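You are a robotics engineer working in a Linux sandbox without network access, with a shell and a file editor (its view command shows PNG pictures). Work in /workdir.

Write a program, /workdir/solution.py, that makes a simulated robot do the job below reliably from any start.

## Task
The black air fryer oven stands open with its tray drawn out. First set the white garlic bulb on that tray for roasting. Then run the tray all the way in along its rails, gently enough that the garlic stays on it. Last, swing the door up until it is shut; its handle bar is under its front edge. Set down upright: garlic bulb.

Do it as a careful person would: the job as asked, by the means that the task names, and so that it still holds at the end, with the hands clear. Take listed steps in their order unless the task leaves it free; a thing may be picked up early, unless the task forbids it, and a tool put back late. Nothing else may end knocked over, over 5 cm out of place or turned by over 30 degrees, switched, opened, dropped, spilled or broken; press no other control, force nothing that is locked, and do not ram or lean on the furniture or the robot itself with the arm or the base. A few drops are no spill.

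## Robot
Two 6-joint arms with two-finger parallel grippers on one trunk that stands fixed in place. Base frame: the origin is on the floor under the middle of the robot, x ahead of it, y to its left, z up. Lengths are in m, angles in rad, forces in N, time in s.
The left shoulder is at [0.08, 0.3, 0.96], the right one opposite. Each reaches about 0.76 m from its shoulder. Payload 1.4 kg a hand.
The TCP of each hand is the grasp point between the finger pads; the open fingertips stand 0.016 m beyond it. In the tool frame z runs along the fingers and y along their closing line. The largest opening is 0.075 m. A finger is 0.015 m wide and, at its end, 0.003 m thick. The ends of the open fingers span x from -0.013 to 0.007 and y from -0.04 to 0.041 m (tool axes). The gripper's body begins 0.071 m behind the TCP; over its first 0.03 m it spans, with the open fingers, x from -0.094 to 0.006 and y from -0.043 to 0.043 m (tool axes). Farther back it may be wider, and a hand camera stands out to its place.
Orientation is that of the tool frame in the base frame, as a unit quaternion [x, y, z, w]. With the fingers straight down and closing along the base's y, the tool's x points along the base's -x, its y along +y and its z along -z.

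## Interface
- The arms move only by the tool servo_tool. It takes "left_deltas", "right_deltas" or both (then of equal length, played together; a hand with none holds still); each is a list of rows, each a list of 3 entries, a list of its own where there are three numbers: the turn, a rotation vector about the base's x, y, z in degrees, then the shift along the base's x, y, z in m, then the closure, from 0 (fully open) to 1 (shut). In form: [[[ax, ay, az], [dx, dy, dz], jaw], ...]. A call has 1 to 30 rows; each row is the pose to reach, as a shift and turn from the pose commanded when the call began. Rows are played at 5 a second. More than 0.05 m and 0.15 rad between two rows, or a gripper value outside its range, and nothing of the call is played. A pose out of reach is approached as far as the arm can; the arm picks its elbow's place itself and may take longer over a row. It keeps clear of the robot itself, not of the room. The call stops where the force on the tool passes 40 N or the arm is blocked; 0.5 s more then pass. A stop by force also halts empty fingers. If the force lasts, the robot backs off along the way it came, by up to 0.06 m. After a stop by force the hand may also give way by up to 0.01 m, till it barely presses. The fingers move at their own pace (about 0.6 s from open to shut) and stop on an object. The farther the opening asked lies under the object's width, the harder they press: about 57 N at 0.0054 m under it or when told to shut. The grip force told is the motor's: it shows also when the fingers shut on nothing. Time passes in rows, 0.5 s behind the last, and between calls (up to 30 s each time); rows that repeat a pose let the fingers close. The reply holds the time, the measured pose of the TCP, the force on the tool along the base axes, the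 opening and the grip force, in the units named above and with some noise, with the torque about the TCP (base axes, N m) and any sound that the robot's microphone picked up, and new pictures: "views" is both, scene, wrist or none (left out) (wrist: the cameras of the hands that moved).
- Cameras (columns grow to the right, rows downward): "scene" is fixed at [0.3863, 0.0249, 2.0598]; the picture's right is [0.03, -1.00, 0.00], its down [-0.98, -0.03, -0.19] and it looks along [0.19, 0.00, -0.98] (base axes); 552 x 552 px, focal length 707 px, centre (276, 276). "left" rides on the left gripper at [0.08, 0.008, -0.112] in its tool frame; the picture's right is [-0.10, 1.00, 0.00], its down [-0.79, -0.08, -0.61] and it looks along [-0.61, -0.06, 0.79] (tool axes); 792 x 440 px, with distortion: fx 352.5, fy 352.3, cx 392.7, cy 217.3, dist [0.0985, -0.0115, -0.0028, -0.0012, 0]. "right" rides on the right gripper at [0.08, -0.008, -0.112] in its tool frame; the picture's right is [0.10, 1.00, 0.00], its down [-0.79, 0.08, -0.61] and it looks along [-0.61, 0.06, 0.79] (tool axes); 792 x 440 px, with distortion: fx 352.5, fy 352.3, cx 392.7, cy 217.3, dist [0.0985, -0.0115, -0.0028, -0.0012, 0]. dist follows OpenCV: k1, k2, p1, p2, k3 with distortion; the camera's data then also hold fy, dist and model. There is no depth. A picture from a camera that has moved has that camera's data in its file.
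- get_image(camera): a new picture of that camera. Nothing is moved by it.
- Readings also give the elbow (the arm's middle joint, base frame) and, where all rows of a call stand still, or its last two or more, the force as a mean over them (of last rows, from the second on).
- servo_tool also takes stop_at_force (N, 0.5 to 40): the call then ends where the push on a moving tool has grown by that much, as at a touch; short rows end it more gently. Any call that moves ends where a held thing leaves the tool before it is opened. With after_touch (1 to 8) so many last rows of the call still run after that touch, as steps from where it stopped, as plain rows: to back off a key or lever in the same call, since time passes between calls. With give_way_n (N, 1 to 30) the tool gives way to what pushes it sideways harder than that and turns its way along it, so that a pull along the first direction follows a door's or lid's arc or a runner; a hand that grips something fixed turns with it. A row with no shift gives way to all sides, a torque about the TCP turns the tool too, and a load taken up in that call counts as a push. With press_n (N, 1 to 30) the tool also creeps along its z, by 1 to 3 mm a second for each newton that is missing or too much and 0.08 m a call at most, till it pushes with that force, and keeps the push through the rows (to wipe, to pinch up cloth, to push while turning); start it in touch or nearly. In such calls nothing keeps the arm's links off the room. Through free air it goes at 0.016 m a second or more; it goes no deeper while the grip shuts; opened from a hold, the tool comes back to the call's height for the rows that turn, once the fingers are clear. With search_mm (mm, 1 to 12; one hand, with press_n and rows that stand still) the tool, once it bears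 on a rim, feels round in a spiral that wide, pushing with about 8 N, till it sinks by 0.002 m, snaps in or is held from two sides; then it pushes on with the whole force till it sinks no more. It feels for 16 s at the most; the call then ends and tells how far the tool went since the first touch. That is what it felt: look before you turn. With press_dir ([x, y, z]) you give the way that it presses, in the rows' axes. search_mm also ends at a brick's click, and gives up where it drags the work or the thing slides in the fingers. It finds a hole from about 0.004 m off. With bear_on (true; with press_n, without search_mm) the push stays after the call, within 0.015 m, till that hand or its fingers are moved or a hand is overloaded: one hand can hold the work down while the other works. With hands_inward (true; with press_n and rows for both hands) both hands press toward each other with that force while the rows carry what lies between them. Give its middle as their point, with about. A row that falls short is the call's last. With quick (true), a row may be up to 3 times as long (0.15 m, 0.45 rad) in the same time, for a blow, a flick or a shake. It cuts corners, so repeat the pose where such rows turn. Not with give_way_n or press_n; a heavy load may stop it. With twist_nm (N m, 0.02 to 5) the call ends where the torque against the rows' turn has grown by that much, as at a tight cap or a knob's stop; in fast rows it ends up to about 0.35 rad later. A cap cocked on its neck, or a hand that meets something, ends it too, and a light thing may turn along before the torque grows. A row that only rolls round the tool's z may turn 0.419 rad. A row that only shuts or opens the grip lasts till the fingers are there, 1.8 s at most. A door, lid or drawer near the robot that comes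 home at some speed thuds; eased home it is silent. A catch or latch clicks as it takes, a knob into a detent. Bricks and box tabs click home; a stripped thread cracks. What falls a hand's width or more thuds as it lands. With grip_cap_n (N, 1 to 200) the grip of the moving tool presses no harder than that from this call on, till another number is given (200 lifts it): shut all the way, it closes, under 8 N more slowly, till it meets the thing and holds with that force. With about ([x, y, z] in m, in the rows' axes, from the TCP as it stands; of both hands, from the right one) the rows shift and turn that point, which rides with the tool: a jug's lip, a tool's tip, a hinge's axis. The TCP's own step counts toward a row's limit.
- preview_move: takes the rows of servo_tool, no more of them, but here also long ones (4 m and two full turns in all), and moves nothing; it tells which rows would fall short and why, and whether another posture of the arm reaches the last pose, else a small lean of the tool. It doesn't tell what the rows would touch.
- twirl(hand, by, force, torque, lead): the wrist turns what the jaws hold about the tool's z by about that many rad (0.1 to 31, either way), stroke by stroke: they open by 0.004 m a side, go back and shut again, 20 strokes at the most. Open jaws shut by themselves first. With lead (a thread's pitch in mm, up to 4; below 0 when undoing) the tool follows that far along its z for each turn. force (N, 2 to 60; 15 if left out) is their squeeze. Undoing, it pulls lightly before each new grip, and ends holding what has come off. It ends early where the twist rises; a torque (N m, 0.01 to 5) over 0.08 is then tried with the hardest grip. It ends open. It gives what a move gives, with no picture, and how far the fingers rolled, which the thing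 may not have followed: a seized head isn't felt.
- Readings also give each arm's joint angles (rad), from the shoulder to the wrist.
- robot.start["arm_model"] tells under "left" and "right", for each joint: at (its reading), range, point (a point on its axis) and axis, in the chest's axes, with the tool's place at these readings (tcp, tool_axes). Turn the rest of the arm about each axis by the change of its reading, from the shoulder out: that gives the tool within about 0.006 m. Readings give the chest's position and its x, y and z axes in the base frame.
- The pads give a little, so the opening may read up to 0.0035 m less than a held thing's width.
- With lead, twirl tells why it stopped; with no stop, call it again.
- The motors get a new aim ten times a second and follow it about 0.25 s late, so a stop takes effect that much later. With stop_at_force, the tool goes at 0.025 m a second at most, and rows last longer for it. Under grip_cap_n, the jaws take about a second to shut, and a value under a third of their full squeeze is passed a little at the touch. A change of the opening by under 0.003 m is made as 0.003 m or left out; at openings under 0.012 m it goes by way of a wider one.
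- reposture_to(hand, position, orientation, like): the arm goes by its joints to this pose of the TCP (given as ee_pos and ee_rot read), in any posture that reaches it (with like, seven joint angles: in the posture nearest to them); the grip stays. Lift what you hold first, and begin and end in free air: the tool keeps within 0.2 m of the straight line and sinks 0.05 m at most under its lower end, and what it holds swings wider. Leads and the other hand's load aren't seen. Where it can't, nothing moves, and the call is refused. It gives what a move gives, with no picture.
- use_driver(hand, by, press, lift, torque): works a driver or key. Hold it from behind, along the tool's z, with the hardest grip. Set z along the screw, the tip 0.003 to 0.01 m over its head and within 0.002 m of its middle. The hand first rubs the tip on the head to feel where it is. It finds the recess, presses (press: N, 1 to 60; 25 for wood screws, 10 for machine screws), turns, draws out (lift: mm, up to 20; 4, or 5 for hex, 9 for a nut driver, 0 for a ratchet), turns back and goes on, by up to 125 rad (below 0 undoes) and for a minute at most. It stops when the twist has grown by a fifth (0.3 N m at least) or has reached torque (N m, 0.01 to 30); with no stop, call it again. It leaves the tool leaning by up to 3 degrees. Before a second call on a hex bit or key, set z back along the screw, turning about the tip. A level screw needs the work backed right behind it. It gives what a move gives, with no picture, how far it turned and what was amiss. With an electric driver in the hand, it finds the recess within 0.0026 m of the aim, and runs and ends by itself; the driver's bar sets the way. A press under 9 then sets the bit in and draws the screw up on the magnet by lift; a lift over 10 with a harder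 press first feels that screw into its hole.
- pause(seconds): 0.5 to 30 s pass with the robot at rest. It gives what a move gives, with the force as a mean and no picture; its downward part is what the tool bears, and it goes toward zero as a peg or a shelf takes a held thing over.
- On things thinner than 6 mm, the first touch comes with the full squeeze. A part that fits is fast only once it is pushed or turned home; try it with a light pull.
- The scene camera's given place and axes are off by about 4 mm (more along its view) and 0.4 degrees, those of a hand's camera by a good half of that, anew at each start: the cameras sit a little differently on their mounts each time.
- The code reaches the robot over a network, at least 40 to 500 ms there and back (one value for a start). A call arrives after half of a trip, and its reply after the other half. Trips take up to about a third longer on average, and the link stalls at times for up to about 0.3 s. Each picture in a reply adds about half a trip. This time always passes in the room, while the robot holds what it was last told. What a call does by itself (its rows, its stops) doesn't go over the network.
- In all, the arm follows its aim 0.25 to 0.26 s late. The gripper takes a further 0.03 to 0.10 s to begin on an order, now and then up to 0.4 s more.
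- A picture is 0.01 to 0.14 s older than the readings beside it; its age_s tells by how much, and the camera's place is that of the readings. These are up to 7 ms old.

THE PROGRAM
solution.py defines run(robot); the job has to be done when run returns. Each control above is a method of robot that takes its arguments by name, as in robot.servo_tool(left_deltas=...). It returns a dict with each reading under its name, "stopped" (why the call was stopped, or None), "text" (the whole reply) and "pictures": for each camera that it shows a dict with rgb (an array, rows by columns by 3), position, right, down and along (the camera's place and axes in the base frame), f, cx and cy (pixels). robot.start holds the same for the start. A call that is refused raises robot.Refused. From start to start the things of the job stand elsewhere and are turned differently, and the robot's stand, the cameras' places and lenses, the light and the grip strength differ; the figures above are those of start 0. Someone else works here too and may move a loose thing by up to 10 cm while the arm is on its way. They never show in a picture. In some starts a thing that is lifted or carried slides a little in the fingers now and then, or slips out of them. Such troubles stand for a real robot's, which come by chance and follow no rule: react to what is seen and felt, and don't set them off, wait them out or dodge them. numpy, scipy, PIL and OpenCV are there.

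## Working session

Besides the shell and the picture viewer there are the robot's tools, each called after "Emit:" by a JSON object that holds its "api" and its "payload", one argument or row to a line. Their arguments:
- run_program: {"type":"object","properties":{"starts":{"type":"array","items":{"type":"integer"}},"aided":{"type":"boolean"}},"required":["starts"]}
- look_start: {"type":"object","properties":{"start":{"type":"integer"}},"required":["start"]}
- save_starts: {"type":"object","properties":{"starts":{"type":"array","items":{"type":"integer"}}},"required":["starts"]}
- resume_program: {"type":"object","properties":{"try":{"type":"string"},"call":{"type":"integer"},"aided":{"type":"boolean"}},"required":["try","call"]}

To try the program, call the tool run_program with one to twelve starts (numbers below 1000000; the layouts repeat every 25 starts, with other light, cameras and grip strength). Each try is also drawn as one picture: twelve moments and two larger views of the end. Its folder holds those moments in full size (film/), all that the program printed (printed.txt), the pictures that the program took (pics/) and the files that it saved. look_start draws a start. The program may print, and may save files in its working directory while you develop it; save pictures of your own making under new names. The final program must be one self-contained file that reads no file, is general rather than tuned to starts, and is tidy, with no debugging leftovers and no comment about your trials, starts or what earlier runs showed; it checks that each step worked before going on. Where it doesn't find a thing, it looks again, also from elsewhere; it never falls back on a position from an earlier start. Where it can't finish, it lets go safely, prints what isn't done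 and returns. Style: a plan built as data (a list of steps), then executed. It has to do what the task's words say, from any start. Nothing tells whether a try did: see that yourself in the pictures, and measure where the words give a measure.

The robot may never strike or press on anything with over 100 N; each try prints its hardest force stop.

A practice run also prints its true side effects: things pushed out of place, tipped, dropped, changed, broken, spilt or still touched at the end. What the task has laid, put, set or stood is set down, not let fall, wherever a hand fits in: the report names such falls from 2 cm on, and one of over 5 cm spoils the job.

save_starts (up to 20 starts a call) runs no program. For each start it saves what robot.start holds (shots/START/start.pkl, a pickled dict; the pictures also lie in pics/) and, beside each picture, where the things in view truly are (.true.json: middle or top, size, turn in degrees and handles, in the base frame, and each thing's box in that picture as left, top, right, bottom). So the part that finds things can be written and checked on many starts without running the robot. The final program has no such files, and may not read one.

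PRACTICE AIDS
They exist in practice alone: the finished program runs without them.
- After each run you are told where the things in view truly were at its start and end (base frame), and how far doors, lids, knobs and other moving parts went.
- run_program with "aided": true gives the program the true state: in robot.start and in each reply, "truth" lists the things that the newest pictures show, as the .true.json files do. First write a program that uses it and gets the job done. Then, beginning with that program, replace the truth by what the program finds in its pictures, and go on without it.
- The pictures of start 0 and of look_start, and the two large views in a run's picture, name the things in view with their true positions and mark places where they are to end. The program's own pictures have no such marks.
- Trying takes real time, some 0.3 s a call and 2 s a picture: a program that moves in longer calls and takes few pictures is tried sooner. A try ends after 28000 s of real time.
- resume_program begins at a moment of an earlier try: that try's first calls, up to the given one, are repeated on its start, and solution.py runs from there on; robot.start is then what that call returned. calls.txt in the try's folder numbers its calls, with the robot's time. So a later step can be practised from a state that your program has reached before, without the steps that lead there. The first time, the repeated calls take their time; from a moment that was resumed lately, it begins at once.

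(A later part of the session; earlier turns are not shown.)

```bash
cd /workdir/dev; ls; wc -l p*.py dbg.py build.py; cat build.py; cat p1_base.py
```

```text
a1.py
a2.py
a3.py
a4.py
a5.py
a6.py
build.py
c1.py
c2.py
c3.py
c4.py
c5.py
c6.py
c7.py
crop.py
dbg.py
e1.py
e2.py
e3.py
e4.py
e5.py
e6.py
kin.py
lay.py
lg.py
lg2.py
lg3.py
lib0.py
mont.py
p1_base.py
p2_vision.py
p3_hand.py
p4_plan.py
p5_old.py
p5_steps.py
p5_v2.py
t1.py
t2.py
t3.py
t4.py
t5.py
t6.py
t7.py
t8.py
t9.py
tv.py
vis0.py
  154 p1_base.py
  331 p2_vision.py
  193 p3_hand.py
  175 p4_plan.py
  273 p5_old.py
  359 p5_steps.py
  322 p5_v2.py
   50 dbg.py
    8 build.py
 1865 total
import sys,re
# build.py [final] parts...
args=sys.argv[1:];final=args[:1]==['final'];args=args[final:]
parts=args or ['p1_base.py','p2_vision.py','p3_hand.py','p4_plan.py','p5_steps.py']
s=''.join(open('/workdir/dev/'+p).read().rstrip()+'\n\n\n' for p in parts).rstrip()+'\n'
if final: s=''.join(l for l in s.splitlines(True) if not l.rstrip().endswith('#dbg'))
else: s+=open('/workdir/dev/dbg.py').read()
open('/workdir/solution.py','w').write(s);compile(s,'s','exec');print(len(s.splitlines()),'lines')
"""Set the garlic on the air fryer's tray, run the tray in and shut the door.

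The scene camera gives the layout. The hands are read several degrees and
millimetres off, so before each fine move a hand's own camera corrects it: its
turn from the kitchen's straight edges, its place from the outline of the oven
or of the garlic.
"""
from collections import namedtuple
from dataclasses import dataclass, field, replace
from itertools import product

import cv2
import numpy as np
from scipy import ndimage
from scipy.optimize import least_squares, minimize
from scipy.spatial.transform import Rotation

X, Y, Z = np.eye(3)

# Sizes of the things (m). Oven axes: from the counter under the middle of the
# hinge, x into the oven, y to the left, z up.
COUNTER_Z, COUNTER_EDGE, COUNTER_END = 0.914, -0.299, -0.56
HINGE_Z = 0.020
DOOR_OPEN = np.radians(81.8)
DOOR_LENGTH, DOOR_HALF_WIDTH = 0.254, 0.174
DOOR_INNER, DOOR_OUTER = -0.003, 0.008
WINDOW_TOP, WINDOW_HALF_WIDTH = 0.224, 0.144
BAR_ALONG, BAR_OUT, BAR_HALF_LENGTH, BAR_RADIUS = 0.2363, 0.043, 0.0995, 0.0065
TRAY_FRONT, TRAY_DEPTH, TRAY_HALF_WIDTH, TRAY_TRAVEL = -0.148, 0.243, 0.1525, 0.17
TRAY_BOTTOM, TRAY_FLOOR, TRAY_RIM = 0.076, 0.079, 0.094
OVEN_DEPTH, OVEN_HALF_WIDTH, OVEN_HEIGHT = 0.33, 0.182, 0.39
GARLIC_RINGS = np.array([[0.012, 0.0], [0.025, 0.013], [0.024, 0.028],
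                         [0.0065, 0.044], [0.003, 0.057]])
GARLIC_WAIST = 0.021
GARLIC_TILTS = np.arange(60, 125, 16)  # degrees from upright: from lying on its belly to leaning on its stem

FULL_OPENING = 0.075
GRIP_FORCE = 20
CAMERA = np.array([0.08, 0.0, -0.112])

# The edges of a finger that its camera sees, in tool axes, y from the pad's face.
FINGER_LINES = ([[0.0037, 0.0047, 0.018], [0.0037, 0.0076, -0.002], [0.0037, 0.019, -0.032],
                 [0.0037, 0.026, -0.049], [0.0037, 0.025, -0.058]],
                [[-0.0113, 0.0, 0.01], [-0.0382, 0.0, -0.03]])


Pose = namedtuple("Pose", "position axes")
Bulb = namedtuple("Bulb", "waist axis match", defaults=(Z, 0.0))


class Trouble(Exception):
    """A step that cannot be completed."""


def unit(v):
    return v / np.linalg.norm(v, axis=-1, keepdims=True)


def dot(a, b):
    return (a * b).sum(-1)


def turn(vector):
    return Rotation.from_rotvec(vector).as_matrix()


def turn_vector(matrix):
    return Rotation.from_matrix(matrix).as_rotvec()


def grid(*axes):
    return np.stack(np.meshgrid(*axes, indexing="ij"), -1).reshape(-1, len(axes))


def span(limit, step):
    return step * np.arange(-round(limit / step), round(limit / step) + 1)


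def heading(v):
    return np.degrees(np.arctan2(v[1], v[0]))


def attitude(yaw, pitch, roll=0.0):
    """Tool axes for fingers that point along yaw and down by pitch (degrees)."""
    angles = np.stack(np.broadcast_arrays(yaw, pitch, roll), -1)
    return Rotation.from_euler("ZYX", angles, degrees=True).as_matrix() @ np.array([-Z, Y, X]).T


def tipped_axis(way, tilt):
    """The axis of a garlic that is tilted toward this heading (degrees)."""
    return attitude(way, tilt - 90)[..., 2]


def tilt_of(axis):
    return np.degrees(np.arccos(np.clip(axis[..., 2], -1, 1)))


def waist_height(tilt):
    """How high the middle of a garlic's waist lies when it rests tilted so (degrees)."""
    radii, heights = GARLIC_RINGS.T
    return max(radii * np.sin(np.radians(tilt)) - (heights - GARLIC_WAIST) * np.cos(np.radians(tilt)))


def finger_shape(side, opening):
    """Corners of one finger, in tool axes."""
    return np.array([[x, side * (opening / 2 + t), z]
                     for z, back, thickness in ((0.016, 0.005, 0.004), (0.0, 0.018, 0.007), (-0.05, 0.052, 0.026),
                                                (-0.068, 0.052, 0.025))
                     for x in (0.005, -back) for t in (0.0, thickness)])


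@dataclass
class Oven:
    origin: np.ndarray
    yaw: float = 0.0
    door: float = DOOR_OPEN
    tray_in: float = 0.0

    @property
    def axes(self):
        return turn(self.yaw * Z)

    def world(self, points):
        return self.origin + np.asarray(points, float) @ self.axes.T

    def local(self, points):
        return (np.asarray(points, float) - self.origin) @ self.axes

    def on_door(self, along, y, out, angle=None):
        """The point so far up the door from its hinge and out from its plane."""
        angle = self.door if angle is None else angle
        s, c = np.sin(angle), np.cos(angle)
        return self.world(np.transpose([-along * s - out * c, y, HINGE_Z + along * c - out * s]))

    def on_tray(self, back, y, z):
        """The point so far behind the tray's front rim."""
        return self.world([TRAY_FRONT + self.tray_in + back, y, z])

    def floor_at(self, point):
        """The height of what lies under a point: the tray, the open door or the counter."""
        x, y, _ = self.local(point)
        if 0 < x - TRAY_FRONT - self.tray_in < TRAY_DEPTH and abs(y) < TRAY_HALF_WIDTH:
            return COUNTER_Z + TRAY_FLOOR
        if -DOOR_LENGTH < x < 0 and abs(y) < DOOR_HALF_WIDTH:
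            return self.on_door(-x, y, DOOR_INNER)[2]
        return COUNTER_Z

    def resting(self, eye, seen):
        """Where on a line of sight the waist of a garlic rests."""
        points = (eye + (seen - eye) * (COUNTER_Z + GARLIC_WAIST + height - eye[2]) / (seen[2] - eye[2])
                  for height in np.linspace(TRAY_FLOOR, 0, 80))
        return next(point for point in points if point[2] - GARLIC_WAIST < self.floor_at(point) + 1e-4)
```

```bash
cd /workdir/dev; cat p5_steps.py
```

```text
# ---------------------------------------------------------------- the job

GOOD_OUTLINE, GOOD_EDGES = 0.32, 0.4
GARLIC_WIDTH, BAR_WIDTH = 0.036, 0.009  # the least openings at which the fingers hold them
FINGERTIP = 0.016 * Z

# The door's swing: its angle, the hand's yaw and pitch (degrees), and how far the
# command leads the soft wrist to bear the door's weight (m). First the hand turns
# with the bar; then it lets the bar pivot in a light grip and comes level.
DOOR_LIFT = [(79, 0, 26, 0.04), (73, 0, 32, 0.045), (65, 0, 39, 0.045), (57, 0, 46, 0.045), (52, 0, 50, 0.045)]
DOOR_CLOSE = [(54, 0, 35, 0.025), (54, 0, 20, 0.025), (54, -3, 8, 0.03), (46, -6, 6, 0.05), (38, -9, 4, 0.045),
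              (30, -12, 2, 0.035), (22, -15, 0, 0.025), (14, -15, 0, 0.015), (6, -15, 0, 0.005), (2, -15, 0, 0)]
DOOR_LOWER = [(14, -15, 0, 0.01), (30, -12, 2, 0.02), (46, -6, 6, 0.025), (58, 0, 15, 0.025), (70, 0, 22, 0.02),
              (82, 0, 25, 0)]


def require(condition, complaint):
    if not condition:
        raise Trouble(complaint)


class Job:
    def __init__(self, robot):
        self.robot = robot  #dbg
        self.hands = self.left, self.right = Hand(robot, "left"), Hand(robot, "right")
        self.kitchen = Kitchen()
        self.maybe_tipped = False

    @property
    def oven(self):
        return self.kitchen.oven

    # ---- moving and looking

    def rest(self, hand):
        goal = Pose(np.array([0.33, 0.93 * hand.column[1], 1.03]), attitude(0, 45))
        if np.linalg.norm(hand.position - goal.position) > 0.04:
            hand.go(*(self.kitchen.way(hand, hand.pose, goal, 0.02)[1:] if self.oven else [goal]), speed=0.2)

    def clear_hands(self):
        for hand in self.hands:
            self.rest(hand)

    def travel(self, hand, goal):
        self.rest(self.left if hand is self.right else self.right)
        require(hand.go(*self.kitchen.way(hand, hand.pose, goal, 0.03)[1:], speed=0.2), "the hand's way is blocked")

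    def overviews(self):
        """Pictures of the counter from above: the scene camera's, then, if more are wanted, each hand's."""
        self.clear_hands()
        self.right.play([self.right.aim], views="scene")
        view = View(self.right.reply["pictures"]["scene"])
        for hand in self.hands:
            hand.hide_in(view)
        yield view
        for hand in (self.right, self.left):
            hand.go((np.array([0.46, 0.55 * hand.column[1], 1.15]), attitude(0, 95)))
            hand.look()
            view = hand.level(self.oven or Oven(X))
            self.rest(hand)
            yield view

    def survey(self):
        """Find the things. Gives the picture that shows the garlic."""
        for view in self.overviews():
            self.kitchen.oven = self.oven or find_oven(view)
            garlic = self.oven and find_garlic(view, self.oven)
            overlay(view, 'survey', door_plan_edges(self.oven) if self.oven else (), garlic); note('survey', self.oven and (mm(self.oven.origin), np.degrees(self.oven.yaw).round(1)), garlic and mm(garlic.waist), garlic and garlic.match, true_of(self.robot, 'garlic'))  #dbg
            if garlic and garlic.match > GOOD_OUTLINE:
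                self.kitchen.garlic, self.kitchen.berries = garlic, find_berries(view)
                return view
        raise Trouble(f"the {'garlic' if self.oven else 'oven'} is nowhere in sight")

    def view_garlic(self, hand):
        """A picture of the garlic, with the hand's tilt corrected: roughly by how high
        the garlic seems to lie, then finely by the straight lines around it."""
        garlic = self.kitchen.garlic
        seen = fit_garlic(hand.look(), garlic, 0.05)
        note('rough', mm(seen.waist - garlic.waist), seen.match)  #dbg
        if seen.match > GOOD_OUTLINE:
            outward = unit((garlic.waist - hand.column) * [1, 1, 0])
            hand.lean(np.cross(Z, outward) * (seen.waist - garlic.waist)[2] / 0.27)
        note('leaned', np.degrees(hand.tilt).round(1))  #dbg
        return hand.level(self.oven)

    def inspect(self):
        """Find the garlic, and see from above and from two sides how it lies."""
        views = [self.survey()]
        _, poses, hand = max(((*self.kitchen.lookouts(hand), hand) for hand in self.hands), key=lambda way: way[0])
        require(poses, "no hand can get a look at the garlic")
        for pose in poses:
            self.travel(hand, pose)
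            views.append(self.view_garlic(hand))
        lie = fit_lie(views, self.kitchen.garlic.waist, 0.028)
        keep(views, self.kitchen.garlic.waist); [overlay(v, f'lie{i}', (), fit_garlic(v, lie._replace(waist=self.kitchen.garlic.waist), 0.028)) for i, v in enumerate(views)]; note('inspect', hand.name, [int(ypr(p.axes)[0]) for p in poses], tilt_of(lie.axis), heading(lie.axis), lie.match, true_of(self.robot, 'garlic'))  #dbg
        require(lie.match > 0.42, "the garlic is not where it was")
        waist = self.oven.resting(views[0].eye, lie.waist)
        self.kitchen.garlic = Bulb(waist + (waist_height(tilt_of(lie.axis)) - GARLIC_WAIST) * Z, lie.axis)

    def sight_garlic(self, hand, view, reach):
        """Correct where the hand is taken to be by the garlic's outline."""
        seen = fit_garlic(view, self.kitchen.garlic, reach)
        miss = seen.waist - self.kitchen.garlic.waist
        overlay(view, 'pick', (), seen); note('pick', hand.name, 'tilt', np.degrees(hand.tilt).round(1), 'miss', mm(miss), 'off', mm(hand.offset - miss), seen.match, ypr(hand.axes), true_of(self.robot, 'garlic'))  #dbg
        require(seen.match > GOOD_OUTLINE and np.linalg.norm(miss) < reach + 0.005, "the garlic is not where it was")
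        hand.offset = hand.offset - miss

    def sight_oven(self, hand, parts, reach):
        """Correct where the hand is taken to be by the edges of these parts of the oven."""
        hand.look()
        view = hand.level(self.oven)
        edges = [edge for part in parts for edge in part(self.oven, view.eye)]
        shift, match = align_edges(view, edges, (reach,) * 3, reach / 8)
        view.move(np.eye(3), view.eye, -shift); overlay(view, 'sight', edges); note('sight', 'tilt', np.degrees(hand.tilt).round(1), 'off', mm(hand.offset - shift), 'shift', mm(shift), match)  #dbg
        require(match > GOOD_EDGES, "the oven's edges are not where they should be")
        hand.offset = hand.offset - shift

    # ---- the garlic

    def approach(self):
        """Plan the next carry and go to its start; plan it anew once the hand's errors are known."""
        carry = self.kitchen.next_carry(self.hands, *self.hands)
        for _ in range(3):
            hand, planned = carry.hand, carry.pick_axes
            require(carry.room > -0.02, "the garlic is out of reach")
            note('carry', hand.name, carry.room, carry.merit, ypr(planned), mm(carry.hold), mm(self.oven.local(carry.goal.waist)), ypr(carry.put_axes), tilt_of(carry.goal.axis))  #dbg
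            self.travel(hand, Pose(self.kitchen.garlic.waist - planned @ carry.hold + standoff(planned), planned))
            self.sight_garlic(hand, self.view_garlic(hand), 0.028)
            carry = self.kitchen.next_carry([hand], *self.hands)
            if carry.room > -0.01 and np.linalg.norm(turn_vector(carry.pick_axes @ planned.T)) < 0.2:
                note('carry!', hand.name, carry.room, carry.merit, ypr(carry.pick_axes), mm(carry.hold), mm(self.oven.local(carry.goal.waist)), ypr(carry.put_axes), tilt_of(carry.goal.axis))  #dbg
                return carry
        raise Trouble("no way to take the garlic was found")

    def pick(self, carry):
        """Close in on the garlic by sight and grip it. Gives the garlic's waist in tool axes."""
        hand, axes, waist = carry.hand, carry.pick_axes, self.kitchen.garlic.waist
        grasp = waist - axes @ carry.hold
        hand.ease(grasp + 0.45 * standoff(axes), axes, 0.009)
        self.sight_garlic(hand, hand.look(), 0.01)
        hand.ease(grasp, axes)
        note('grasp', mm((waist - hand.position) @ hand.axes))  #dbg
        hand.grip(0, rows=1)
        held = (waist - hand.position) @ hand.axes * [1, 0, 1]
        note('gripped', mm(held), hand.opening)  #dbg
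        require(hand.holds(GARLIC_WIDTH) and hand.opening < 0.06 and np.linalg.norm(held - carry.hold) < 0.011,
                "the fingers have no good hold of the garlic")
        return held

    def lower(self, hand, position):
        """Lower the hand toward a position, and on till the garlic in it stands firm."""
        hand.nudge(position + 0.006 * Z - hand.position, speed=0.04)
        for _ in range(12):
            require(hand.holds(GARLIC_WIDTH), "the garlic slipped from the fingers")
            height = hand.position[2]
            hand.nudge(-0.004 * Z)
            note('down', mm(hand.position - position), mm(hand.lag), hand.opening)  #dbg
            if height - hand.position[2] < 0.001 and hand.lag[2] < -0.006:
                break
        hand.nudge(hand.lag * [0, 0, -0.6])

    def set_down(self, carry, held):
        """Carry the garlic to its goal. If the way is barred, set it down where it is."""
        hand = carry.hand
        goal = Pose(carry.goal.waist - carry.put_axes @ held, carry.put_axes)
        lifted, above = (Pose(position + 0.025 * Z, axes) for position, axes in (hand.pose, goal))
        arrived = hand.go(lifted, *self.kitchen.way(hand, lifted, above, 0.018, held), above, speed=0.12)
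        require(hand.holds(GARLIC_WIDTH), "the garlic slipped from the fingers")
        waist = hand.position + hand.axes @ held
        height = waist[2] - self.oven.floor_at(waist) - GARLIC_WAIST
        self.lower(hand, goal.position if arrived else hand.position - height * Z)
        require(hand.holds(GARLIC_WIDTH), "the garlic slipped from the fingers")
        require(arrived, "the garlic's way was barred")

    def move_garlic(self):
        """One carry: onto the tray, or to where it can be taken better."""
        if self.maybe_tipped:
            self.inspect()
        else:
            self.survey()
        self.maybe_tipped = True
        carry = self.approach()
        hand = carry.hand
        try:
            self.set_down(carry, self.pick(carry))
        finally:
            if hand.closure:
                hand.grip(FULL_OPENING)
            hand.go((hand.position + 0.7 * standoff(hand.axes), hand.axes), speed=0.08)
        self.kitchen.garlic, self.maybe_tipped = carry.goal, tilt_of(carry.goal.axis) > 12

    def garlic_on_tray(self):
        def on_tray():
            return self.oven.floor_at(self.kitchen.garlic.waist) > COUNTER_Z + TRAY_BOTTOM

        if on_tray():
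            self.maybe_tipped = True
            self.inspect()
        return on_tray() and tilt_of(self.kitchen.garlic.axis) < 20

    # ---- the tray

    def run_tray_in(self):
        """Push the tray by its front rim with the fingertips, slowly, till it stops."""
        hand, oven, y, inward = self.left, self.oven, 0.06, self.oven.axes @ X

        def tip_at(x, z, yaw, pitch):
            axes = attitude(yaw, pitch, -90)
            return Pose(oven.world([x, y, z]) - axes @ FINGERTIP, axes)

        def tip_x():
            return oven.local(hand.position + hand.axes @ FINGERTIP)[0]

        self.travel(hand, Pose(oven.world([-0.333, 0, 0.106]), attitude(-10, 30)))
        self.sight_oven(hand, (handle_edges, door_end_edges, tray_front_edges), 0.03)
        hand.grip(0.008, rows=1)
        try:
            hand.go(tip_at(-0.285, 0.105, -10, 22), tip_at(TRAY_FRONT - 0.037, 0.094, -10, 22))
            if oven.tray_in == 0:
                self.sight_oven(hand, (tray_front_edges,), 0.008)
            hand.ease(*tip_at(TRAY_FRONT - 0.012, 0.085, -10, 22), 0.002)
            hand.go(tip_at(TRAY_FRONT + TRAY_TRAVEL - 0.012, 0.085, -12, 12), speed=0.05)
            stalls = 0
            for _ in range(12):
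                before = tip_x()
                hand.nudge(0.003 * inward)
                stalls = stalls + 1 if tip_x() - before < 0.001 else 0
                note('push', tip_x(), mm(hand.lag))  #dbg
                if stalls >= 2 and hand.lag @ inward > 0.008:
                    break
            oven.tray_in = min(tip_x() - TRAY_FRONT, TRAY_TRAVEL)
        finally:
            hand.go(tip_at(min(tip_x(), -0.085), 0.105, -10, 15), tip_at(-0.3, 0.105, -10, 15))
            hand.grip(FULL_OPENING, rows=1)
        require(stalls >= 2 and oven.tray_in > TRAY_TRAVEL - 0.014, "the tray did not reach its stop")
        oven.tray_in = TRAY_TRAVEL

    def garlic_inside(self):
        """Whether the garlic has gone in with the tray and still stands, seen from up to three places."""
        hand, oven = self.left, self.oven
        expected = Bulb(self.kitchen.garlic.waist + TRAY_TRAVEL * oven.axes @ X)
        for yaw in (0, -15, 15):
            self.travel(hand, Pose(expected.waist + 0.07 * Z - 0.24 * attitude(yaw, 0)[:, 2], attitude(yaw, 45)))
            hand.look()
            seen = fit_garlic(hand.level(oven), expected, 0.025)
            overlay(hand.view(), 'inside', (), seen); note('inside', mm(seen.waist - expected.waist), seen.match, true_of(self.robot, 'garlic'), true_of(self.robot, 'tray'))  #dbg
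            if seen.match > GOOD_OUTLINE:
                return True
        return False

    # ---- the door

    def take_bar(self, y):
        """Slide the lower finger along the counter under the handle bar, and grip. Gives the bar in tool axes."""
        hand, oven = self.left, self.oven
        axes, opening, inward = attitude(0, 25, -90), 0.021, oven.axes @ X
        lower_tip = FINGERTIP - np.sign(axes[2, 1]) * (opening / 2 + 0.003) * Y
        hand.grip(opening, rows=1)
        hand.ease(oven.world([-0.268, y, 0.006]) - axes @ lower_tip, axes)
        hand.nudge(-0.014 * Z, speed=0.03)
        bar = oven.on_door(BAR_ALONG, y, BAR_OUT)
        for _ in range(6):
            short = (bar - hand.position - hand.axes @ lower_tip) @ inward + 0.004
            note('in', mm(oven.local(hand.position + hand.axes @ lower_tip)), mm(hand.lag))  #dbg
            if short < 0.0015 or hand.lag @ inward > 0.005:
                break
            hand.nudge((short - 0.004 if short > 0.012 else min(short, 0.003)) * inward, speed=0.03)
        hand.nudge(0.008 * inward + (0.016 - hand.lag[2]) * Z, speed=0.03)
        note('in', mm(oven.local(hand.position + hand.axes @ lower_tip)), mm(hand.lag))  #dbg
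        for force in (15, 60):
            hand.grip(0, force, rows=1)
        depth = (bar - hand.position) @ inward / (hand.axes[:, 2] @ inward)
        note('bar', mm(depth), hand.opening, mm(oven.local(hand.position)))  #dbg
        require(hand.holds(BAR_WIDTH) and hand.opening < 0.017 and depth < 0.011, "the fingers missed the handle bar")
        return depth * Z

    def shut_door(self):
        """Swing the door up by its bar and press it home. If it won't go, let it down again gently."""
        hand, oven, y, inward = self.left, self.oven, -0.005, self.oven.axes @ X

        def swing(rows):
            poses = []
            for angle, yaw, pitch, lead in rows:
                position = oven.on_door(BAR_ALONG, y, BAR_OUT, np.radians(angle)) - attitude(yaw, pitch, -90) @ bar
                up = 0.45 * Z - 0.55 * attitude(yaw, pitch)[:, 0]
                poses.append((position + lead * up, attitude(yaw, pitch - 131 * lead, -90)))
            done = hand.go(*poses, speed=0.07)
            note('swing', done, door_angle(), hand.opening, mm(hand.lag))  #dbg
            return done and hand.holds(BAR_WIDTH)

        def door_angle():
            x, _, z = oven.local(hand.position + hand.axes @ bar)
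            return np.degrees(np.arctan2(-x, z - HINGE_Z) - np.arctan2(BAR_OUT, BAR_ALONG))

        self.travel(hand, Pose(oven.world([-0.3, y, 0.07]), attitude(0, 25, -90)))
        self.sight_oven(hand, (handle_edges, door_end_edges, tray_front_edges), 0.012)
        try:
            bar = self.take_bar(y)
            raised = swing(DOOR_LIFT) and door_angle() < 62
            hand.grip(0, 10, rows=1)
            if not (raised and swing(DOOR_CLOSE) and door_angle() < 8):
                if hand.holds(BAR_WIDTH):
                    swing([row for row in DOOR_LOWER if row[0] >= min(door_angle(), 82)])
                raise Trouble("the door did not swing shut")
            caught = False
            for _ in range(10):
                hand.nudge(0.003 * inward)
                note('push', door_angle(), mm(hand.lag))  #dbg
                if caught or hand.lag @ inward > 0.012:
                    break
                caught = "click" in hand.reply["text"]
        finally:
            hand.grip(0.03, rows=1)
            hand.nudge(-0.07 * hand.axes[:, 2])
            hand.grip(FULL_OPENING, rows=1)

    def door_is_shut(self):
        """Whether the handle bar, let go of, is where a shut door has it."""
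        self.left.look()
        view, shut = self.left.level(self.oven), replace(self.oven, door=0.0)
        shift, match = align_edges(view, handle_edges(shut, view.eye), (0.02,) * 3, 0.0025)
        note('door', mm(shift), match, true_of(self.robot, 'door'))  #dbg
        if match > GOOD_EDGES and np.linalg.norm(shift) < 0.012:
            self.kitchen.oven = shut
        return self.oven is shut

    def hands_are_clear(self):
        return all(self.kitchen.clearance(hand.position + hand_shape(hand.opening) @ hand.axes.T).min() > 0.02
                   for hand in self.hands)


Step = namedtuple("Step", "goal action check tries")
PLAN = [Step("set the garlic upright on the tray", Job.move_garlic, Job.garlic_on_tray, 14),
        Step("run the tray all the way in", Job.run_tray_in, Job.garlic_inside, 2),
        Step("swing the door shut", Job.shut_door, Job.door_is_shut, 3),
        Step("take the hands clear", Job.clear_hands, Job.hands_are_clear, 2)]


def carry_out(robot, job, step):
    """Do a step, again if need be, till its check says that it has worked."""
    for _ in range(step.tries):
        try:
            step.action(job)
            if step.check(job):
                return True
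        except (Trouble, robot.Refused) as trouble:
            print(f"Trying to {step.goal}: {trouble}.")
            note('TROUBLE', trouble)  #dbg
    return False


def run(robot):
    job = Job(robot)
    for index, step in enumerate(PLAN):
        if not carry_out(robot, job, step):
            carry_out(robot, job, PLAN[-1])
            print("Not done:", "; ".join(step.goal for step in PLAN[index:-1] or [step]))
            return
    print("Done.")
```

```bash
cd /workdir/dev; cat p3_hand.py p4_plan.py
```

```text
# ---------------------------------------------------------------- hands

def block(low, high, count):
    return grid(*[np.linspace(*limits, n) for *limits, n in zip(low, high, count)])


def hand_shape(opening):
    """Points on the fingers, the gripper's body, the camera and the wrist, in tool axes."""
    fingers = np.concatenate([finger_shape(side, opening).reshape(4, 4, 3) for side in (-1, 1)], 1)
    return np.concatenate([fingers.reshape(-1, 3), (fingers[1] + fingers[2]) / 2,
                           block((-0.094, -0.043, -0.1), (0.006, 0.043, -0.071), (3, 4, 2)),
                           block((0.03, 0, -0.115), (0.06, 0, -0.115), (2, 1, 1)),
                           block((0.08, -0.02, -0.126), (0.106, 0.02, -0.108), (2, 3, 2)),
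                           block((-0.085, -0.04, -0.26), (0.0, 0.04, -0.13), (2, 3, 5))])


def posture_axes(angles):
    """The tool's axes at the arm's angles that Hand.posture gives."""
    way, forearm, bend, swing, roll = np.moveaxis(angles, -1, 0)
    wrist = Rotation.from_euler("YZX", np.stack([forearm + bend, swing, roll], -1), degrees=True).as_matrix()
    return turn(np.radians(way)[..., None] * Z) @ wrist @ attitude(0, 0)


class Hand:
    """One arm, moved in the scene camera's frame with the errors of its readings taken out."""
    WRIST = np.array([-0.044, 0.0, -0.166])
    WRIST_LINK = 0.074
    LIMITS = np.array([[-140, -180, -69, -72, -114], [140, 180, 98, 72, 114]])

    def __init__(self, robot, name):
        self.robot, self.name, self.reply = robot, name, robot.start
        self.aim = self.reading
        self.closure = 0.0
        self.tilt, self.offset, self.doubt = np.zeros(3), np.zeros(3), np.radians(3.5)
        joints = np.array(robot.start["arm_model"][name]["point"]) + robot.start["chest position"]
        self.column = np.r_[joints[0, :2], joints[1, 2]]
        self.shoulder_out = np.linalg.norm(joints[1] - self.column)
        self.length = np.linalg.norm(joints[3] - joints[1]) + np.linalg.norm(joints[4] - joints[3])
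        view = View(robot.start["pictures"][name])
        view.move(self.aim.axes.T, self.aim.position, -self.aim.position)
        self.mount = -align_edges(view, finger_edges(self.opening), (0.007, 0.007, 0.009), 0.001)[0]

    @property
    def reading(self):
        return Pose(np.array(self.reply[f"{self.name}_ee_pos"]),
                    Rotation.from_quat(self.reply[f"{self.name}_ee_rot"]).as_matrix())

    @property
    def axes(self):
        return turn(self.tilt) @ self.reading.axes

    @property
    def position(self):
        return self.reading.position + self.offset + (self.reading.axes - self.axes) @ self.WRIST

    @property
    def pose(self):
        return Pose(self.position, self.axes)

    @property
    def lag(self):
        return self.aim.position - self.reading.position

    @property
    def opening(self):
        return self.reply[f"{self.name}_gripper_width"]

    def holds(self, least_width):
        return self.opening > least_width and self.reply[f"{self.name}_grip_force"] > 3

    def as_read(self, position, axes):
        read_axes = turn(-self.tilt) @ axes
        return Pose(position - self.offset - (read_axes - axes) @ self.WRIST, read_axes)

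    def posture(self, position, axes):
        """How much farther the arm could stretch at these commands, and its angles in degrees:
        its heading, the forearm's pitch, and the wrist's bend, swing and roll."""
        wrist = position + axes @ self.WRIST - self.column
        outward = unit(wrist * [1, 1, 0])
        side, fingers = np.cross(Z, outward), axes[..., 2]
        link = unit(fingers - side * dot(side, fingers)[..., None])
        under = np.cross(side, link)
        arm = wrist - self.WRIST_LINK * link - self.shoulder_out * outward
        stretch = np.linalg.norm(arm, axis=-1)
        forearm = np.arccos(np.minimum(stretch / self.length, 1)) - np.arcsin(arm[..., 2] / stretch)
        angles = [np.arctan2(outward[..., 1], outward[..., 0]), forearm,
                  np.arctan2(-link[..., 2], dot(link, outward)) - forearm, np.arcsin(dot(side, fingers)),
                  np.arctan2(-dot(axes[..., 1], under), dot(axes[..., 0], under))]
        return self.length - stretch, np.degrees(np.stack(angles, -1))

    def spare_reach(self, position, axes):
        """How much farther the arm could stretch at these poses; far below zero where the wrist can't bend so."""
        spare, angles = self.posture(*self.as_read(position, axes))
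        return np.where(((self.LIMITS[0] < angles) & (angles < self.LIMITS[1])).all(-1), spare, -1.0)

    def within_reach(self, aim):
        position, axes = aim
        for _ in range(6):
            spare, angles = self.posture(position, axes)
            axes = posture_axes((angles + np.clip(angles, *self.LIMITS)) / 2)
            position = position - max(0.004 - spare, 0) * unit((position - self.column) * [1, 1, 0])
        return Pose(position, axes)

    def play(self, aims, **options):
        """Command these poses, one a row. True if the arm got through them."""
        aims = self.path(map(self.within_reach, aims), 0.24, 0.72)
        for first in range(0, len(aims), 30):
            part = aims[first:first + 30]
            rows = [[np.degrees(turn_vector(aim.axes @ self.aim.axes.T)).tolist(),
                     (aim.position - self.aim.position).tolist(), self.closure] for aim in part]
            self.reply = self.robot.servo_tool(**{f"{self.name}_deltas": rows}, **options)
            self.aim = part[-1]
            if self.reply["stopped"] or "out of reach" in self.reply["text"]:
                self.aim = self.reading
                return False
        return True

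    def path(self, goals, speed, turn_speed=0.6):
        """Commands, five a second, that lead through these goals."""
        aims, start = [], self.aim
        for goal in goals:
            shift, twist = goal.position - start.position, turn_vector(goal.axes @ start.axes.T)
            rows = int(np.ceil(max(5 * np.linalg.norm(shift) / speed, 5 * np.linalg.norm(twist) / turn_speed, 1)))
            aims += [Pose(start.position + part * shift, turn(part * twist) @ start.axes)
                     for part in np.arange(1, rows + 1) / rows]
            start = goal
        return aims

    def go(self, *poses, speed=0.15, **options):
        """Move through poses in straight lines."""
        return self.play(self.path([self.as_read(*pose) for pose in poses], speed), **options)

    def nudge(self, shift, twist=np.zeros(3), speed=0.05, **options):
        """Move on from the commanded pose, keeping the lead that overcomes the joints' friction."""
        goal = Pose(self.aim.position + shift, turn(twist) @ self.aim.axes)
        return self.play(self.path([goal], speed), **options)

    def ease(self, position, axes, within=0.003):
        """Bring the tool itself, which trails its command, to a pose close by.

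        It closes in from one side, since the joints stick when they have to turn back.
        """
        for _ in range(4):
            shift, twist = position - self.position, turn_vector(axes @ self.axes.T)
            distance = np.linalg.norm(shift)
            if distance < within or np.linalg.norm(self.lag) > 0.02:
                break
            if distance > 0.015:
                self.nudge(shift * (1 - 0.007 / distance), twist)
            else:
                self.nudge(shift, twist * (np.linalg.norm(twist) > 0.06))

    def grip(self, opening, force=GRIP_FORCE, rows=3):
        """Move the fingers, evenly over some rows."""
        for closure in np.linspace(self.closure, 1 - opening / FULL_OPENING, rows + 1)[1:]:
            self.closure = float(closure)
            self.play([self.aim], grip_cap_n=force)

    def hide_in(self, view):
        """Leave the whole arm out of the scene picture's fits."""
        shape = self.position + hand_shape(self.opening) @ self.axes.T
        for part in (shape[:40], shape[40:64], shape[64:78], shape[78:]):
            view.hide(part, 4)
        wrist = self.position + self.axes @ self.WRIST
        view.hide(np.concatenate([end + block([-0.04] * 3, [0.04] * 3, [2] * 3)
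                                  for end in (wrist, self.reply[f"{self.name}_elbow"])]), 4)

    def look(self):
        self.play([self.aim], views="wrist")
        return self.view()

    def view(self):
        """The picture just taken by the hand's camera, placed as well as is now known."""
        position, axes = self.reading
        view = View(self.reply["pictures"][self.name])
        view.move(np.eye(3), position, axes @ self.mount)
        for part in (finger_shape(-1, self.opening), finger_shape(1, self.opening),
                     block((-0.09, -0.05, -0.1), (0.006, 0.05, -0.062), (2, 2, 2))):
            view.hide(position + part @ axes.T, 5)
        view.move(turn(self.tilt), position, self.position - position)
        return view

    def lean(self, change):
        """Take the hand to be tilted by so much more. It then hangs off its reading as from a longer lever."""
        outward = unit((self.position - self.column) * [1, 1, 0])
        self.tilt = turn_vector(turn(change) @ turn(self.tilt))
        self.offset = self.offset + np.cross(change, 0.07 * outward + 0.12 * Z)

    def level(self, oven):
        """Correct the hand's tilt by the straight lines in the picture just taken."""
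        self.lean(room_tilt(self.view(), oven, self.doubt))
        self.doubt = np.radians(2.5)
        return self.view()
# ---------------------------------------------------------------- planning

PUT_PITCHES = np.r_[0:24:4.0, 24:46:2.0, 46:90:4.0]
PICK_PITCHES = np.r_[24:46:2.0, 46:134:4.0]
# Where the garlic's waist may lie in the hand. The shallower holds let the camera
# clear the counter with a flatter hand, which reaches farther.
HOLDS = np.array([[-0.002, 0, 0.005], [0.003, 0, 0.008], [0.006, 0, 0.011]])
# Moves are rated by the room (m) that they leave, less prices for what else is wrong with them.
AMPLE, SCANT = 0.014, 0.006

Spot = namedtuple("Spot", "floor axis price")
Carry = namedtuple("Carry", "merit room hand hold pick_axes goal put_axes")


def box_distance(coordinates, low, high):
    beyond = [np.maximum(a - values, values - b) for values, a, b in zip(coordinates, low, high)]
    return np.sqrt(sum(np.maximum(part, 0) ** 2 for part in beyond)) + np.minimum(np.maximum.reduce(beyond), 0)


def standoff(axes):
    """From a grasp back to the place where the hand waits and looks."""
    fingers = axes[..., 2]
    return -0.1 * unit(np.concatenate([fingers[..., :2], np.minimum(fingers[..., 2:], -0.6)], -1))


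def merit_of(room):
    return room + 3 * np.minimum(room - SCANT, 0)


def cheapest(spots, least_price):
    spots = sorted(spots, key=lambda spot: spot.price)[:8]
    return [spot._replace(price=least_price + spot.price - spots[0].price) for spot in spots]


@dataclass
class Kitchen:
    """What has been seen, and the room that it leaves for a hand."""
    oven: Oven = None
    garlic: Bulb = None
    berries: list = field(default_factory=list)

    def clearance(self, points):
        """How far points are from the things around; floors may be passed more closely."""
        oven = self.oven
        x, y, z = np.ascontiguousarray(np.moveaxis(oven.local(points), -1, 0), np.float32)
        both_sides = (x, np.abs(y), z)
        sin, cos = float(np.sin(oven.door)), float(np.cos(oven.door))
        by_door = ((z - HINGE_Z) * cos - x * sin, np.abs(y), (HINGE_Z - z) * sin - x * cos)
        front = TRAY_FRONT + oven.tray_in
        back, side = front + TRAY_DEPTH, TRAY_HALF_WIDTH
        distances = [
            box_distance((x, z), (COUNTER_EDGE, -9), (9, 0)) + 0.006,
            box_distance(both_sides, (front, -9, 0.03), (back, side, TRAY_FLOOR)) + 0.006,
            box_distance(both_sides, (front, -9, 0.03), (front + 0.01, side, TRAY_RIM)),
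            box_distance(both_sides, (front, side - 0.01, 0.03), (back, side, TRAY_RIM)),
            box_distance(by_door, (0, -9, DOOR_INNER), (DOOR_LENGTH, DOOR_HALF_WIDTH, DOOR_OUTER + 0.008)),
            box_distance(by_door, (0, -9, 0), (DOOR_LENGTH, BAR_HALF_LENGTH + 0.01, 0.06)),
            box_distance(both_sides, (0, -9, -9), (OVEN_DEPTH, OVEN_HALF_WIDTH, OVEN_HEIGHT)),
            y - COUNTER_END]
        distances += [np.sqrt((x - a) ** 2 + (y - b) ** 2 + (z - c) ** 2) - 0.024
                      for a, b, c in map(oven.local, self.berries)]
        return np.minimum.reduce(distances)

    def room(self, hand, position, axes):
        """The least of the clearance and the spare reach on the way into these grasps, up to AMPLE."""
        room = np.minimum(0.7 * hand.spare_reach(position, axes), AMPLE)
        for part in (0, 0.25, 0.5):
            open_ = room > -0.01
            points = ((position + part * standoff(axes))[open_][:, None]
                      + hand_shape(FULL_OPENING) @ np.swapaxes(axes[open_], -1, -2))
            room[open_] = np.minimum(room[open_], self.clearance(points).min(-1, initial=AMPLE))
        return room

    def grasps(self, hand, waist, pitches, yaws, holds=HOLDS):
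        """Tool axes at these pitches and yaws off the arm's heading; for each hold, their room and merit."""
        pitch, yaw = grid(pitches, yaws).T
        axes = attitude(heading(waist - hand.column) + yaw, pitch)
        room = np.array([self.room(hand, waist - axes @ hold, axes) for hold in holds])
        return axes, room, merit_of(room) - 2e-5 * (np.abs(yaw) + np.abs(pitch - 42))

    def tray_spots(self):
        return [Spot(self.oven.on_tray(back, y, TRAY_FLOOR), Z, 0.03 * np.hypot(back - 0.1, 0.5 * y))
                for back, y in product((0.052, 0.065, 0.08, 0.095), span(0.1, 0.05))]

    def counter_floors(self):
        """The free places on the counter beside the door, a safe way from its edge."""
        around = 0.035 * attitude(np.arange(0, 360, 30), 0)[..., 2] + 0.035 * Z
        floors = self.oven.world(grid(COUNTER_EDGE + np.arange(0.07, 0.14, 0.02), np.arange(-0.45, -0.24, 0.02), [0]))
        return [floor for floor in floors if self.clearance(floor + around).min() > 0.02]

    def relay_spots(self, left):
        """Where the left hand, which reaches the tray best, can take over the upright garlic."""
        spots = []
        for floor in self.counter_floors():
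            merit = self.grasps(left, floor + GARLIC_WAIST * Z, [34, 40], span(36, 12), HOLDS[:1])[2]
            spots.append(Spot(floor, Z, -merit.reshape(2, -1).max(1).mean() - 0.03 * self.oven.local(floor)[0]))
        return cheapest(spots, 0.008)

    def righting_spots(self, right):
        """Where and how a tipped garlic has to lie for the right hand to reach over it and turn it upright."""
        spots = []
        for floor, side in product(self.counter_floors(), (-1, 1)):
            yaws = side * np.array([104, 110, 116])
            merit = self.grasps(right, floor + GARLIC_WAIST * Z, [110, 118, 126], yaws, HOLDS[:1])[2]
            axis = tipped_axis(heading(floor - right.column) + yaws[1], tilt_of(self.garlic.axis))
            spots.append(Spot(floor, axis, -np.maximum(merit, -0.02).mean()))
        return cheapest(spots, 0.02)

    def best_carry(self, hand, spots):
        """The grasp and the spot that leave the most room, and the garlic most nearly as it is wanted there."""
        best = Carry(-np.inf, -np.inf, hand, *[None] * 4)
        pick_axes, pick_room, pick_merit = self.grasps(hand, self.garlic.waist, PICK_PITCHES, span(128, 8))
        held = self.garlic.axis @ pick_axes
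        swing = np.linalg.norm(turn_vector(pick_axes @ hand.axes.T), axis=1)
        pick_merit -= 0.006 * held[:, 1] ** 2 + 0.008 * np.clip(swing, 0.1, 0.4) + HOLDS[:, 2:] - HOLDS[0, 2]
        picks = np.flatnonzero(pick_room.max(0) > -0.03)
        for floor, axis, price in spots if len(picks) else ():
            yaws = span(45, 9) if axis is Z else span(96, 8)
            put_axes, put_room, put_merit = self.grasps(hand, floor + GARLIC_WAIST * Z, PUT_PITCHES, yaws)
            lies = np.einsum("jab,ib->ija", put_axes, held[picks])
            lean = np.abs(tilt_of(lies) - tilt_of(axis))
            astray = np.degrees(np.arccos(np.clip(lies @ axis, -1, 1)))
            wrong = 2e-4 * (astray + lean) + 0.004 * np.maximum(lean - 18, 0) + price + AMPLE
            merit = pick_merit[:, picks, None] + put_merit[:, None] - wrong
            hold, pick, put = np.unravel_index(merit.argmax(), merit.shape)
            if merit.max() > best.merit:
                goal = Bulb(floor + waist_height(tilt_of(lies[pick, put])) * Z, lies[pick, put])
                best = Carry(merit.max(), min(pick_room[hold, picks[pick]], put_room[hold, put]),
                             hand, HOLDS[hold], pick_axes[picks[pick]], goal, put_axes[put])
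        return best

    def next_carry(self, hands, left, right):
        """Onto the tray if that can be done well at once; else a step toward it, on the counter."""
        def best(spots):
            return max((self.best_carry(hand, spots) for hand in hands), key=lambda carry: carry.merit)

        relays = self.relay_spots(left)
        if tilt_of(self.garlic.axis) > 30:
            carries = [best(relays), best(self.righting_spots(right))]
        else:
            carries = [best(self.tray_spots())]
            if all(np.linalg.norm((spot.floor - self.garlic.waist)[:2]) > 0.02 for spot in relays[:2]):
                carries.append(best(relays))
        return max(carries, key=lambda carry: carry.merit)

    def lookouts(self, hand):
        """How well the hand's camera can see the garlic from two sides, and the two poses for that."""
        waist = self.garlic.waist
        yaws = heading(waist - hand.column) + span(80, 8)
        axes = attitude(yaws, 45)
        positions = waist + 0.06 * Z - 0.11 * attitude(yaws, 0)[..., 2]
        shape = positions[:, None] + hand_shape(FULL_OPENING) @ np.swapaxes(axes, -1, -2)
        sight_lines = np.linspace(waist, positions + axes @ CAMERA, 12)[3:]
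        usable = np.flatnonzero((hand.spare_reach(positions, axes) > 0.01) & (self.clearance(shape).min(1) > 0.02)
                                & (self.clearance(sight_lines).min(0) > 0.015))
        pairs = [(-abs(yaws[b] - yaws[a] - 104) - 0.1 * abs(a + b + 1 - len(yaws)), a, b)
                 for a, b in product(usable, usable) if a <= b]
        merit, *pair = max(pairs, default=[-np.inf])
        return merit, [Pose(positions[i], axes[i]) for i in pair]

    def way(self, hand, start, goal, margin, held=None):
        """Poses from start to goal, lifted as far as the things on the way need."""
        positions = np.linspace(start.position, goal.position, 13)
        axes = posture_axes(np.linspace(hand.posture(*start)[1], hand.posture(*goal)[1], len(positions)))
        shape = hand_shape(hand.opening)
        if held is not None:
            shape = np.concatenate([shape, held + 0.025 * unit(grid(*[[-1, 0.01, 1]] * 3))])
        shape = shape @ np.swapaxes(axes, -1, -2)
        rises = np.arange(0, 0.13, 0.005)
        gaps = np.array([self.clearance((positions + rise * Z)[:, None] + shape).min(1) for rise in rises])
        rise = rises[(np.minimum(gaps, margin) - 0.01 * rises[:, None]).argmax(0)]
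        heights = positions[:, 2] + rise
        needed = ndimage.maximum_filter(np.where(rise > 0, heights, 0), 5)
        positions[:, 2] = np.maximum(heights, needed)
        return list(map(Pose, positions, axes))
```

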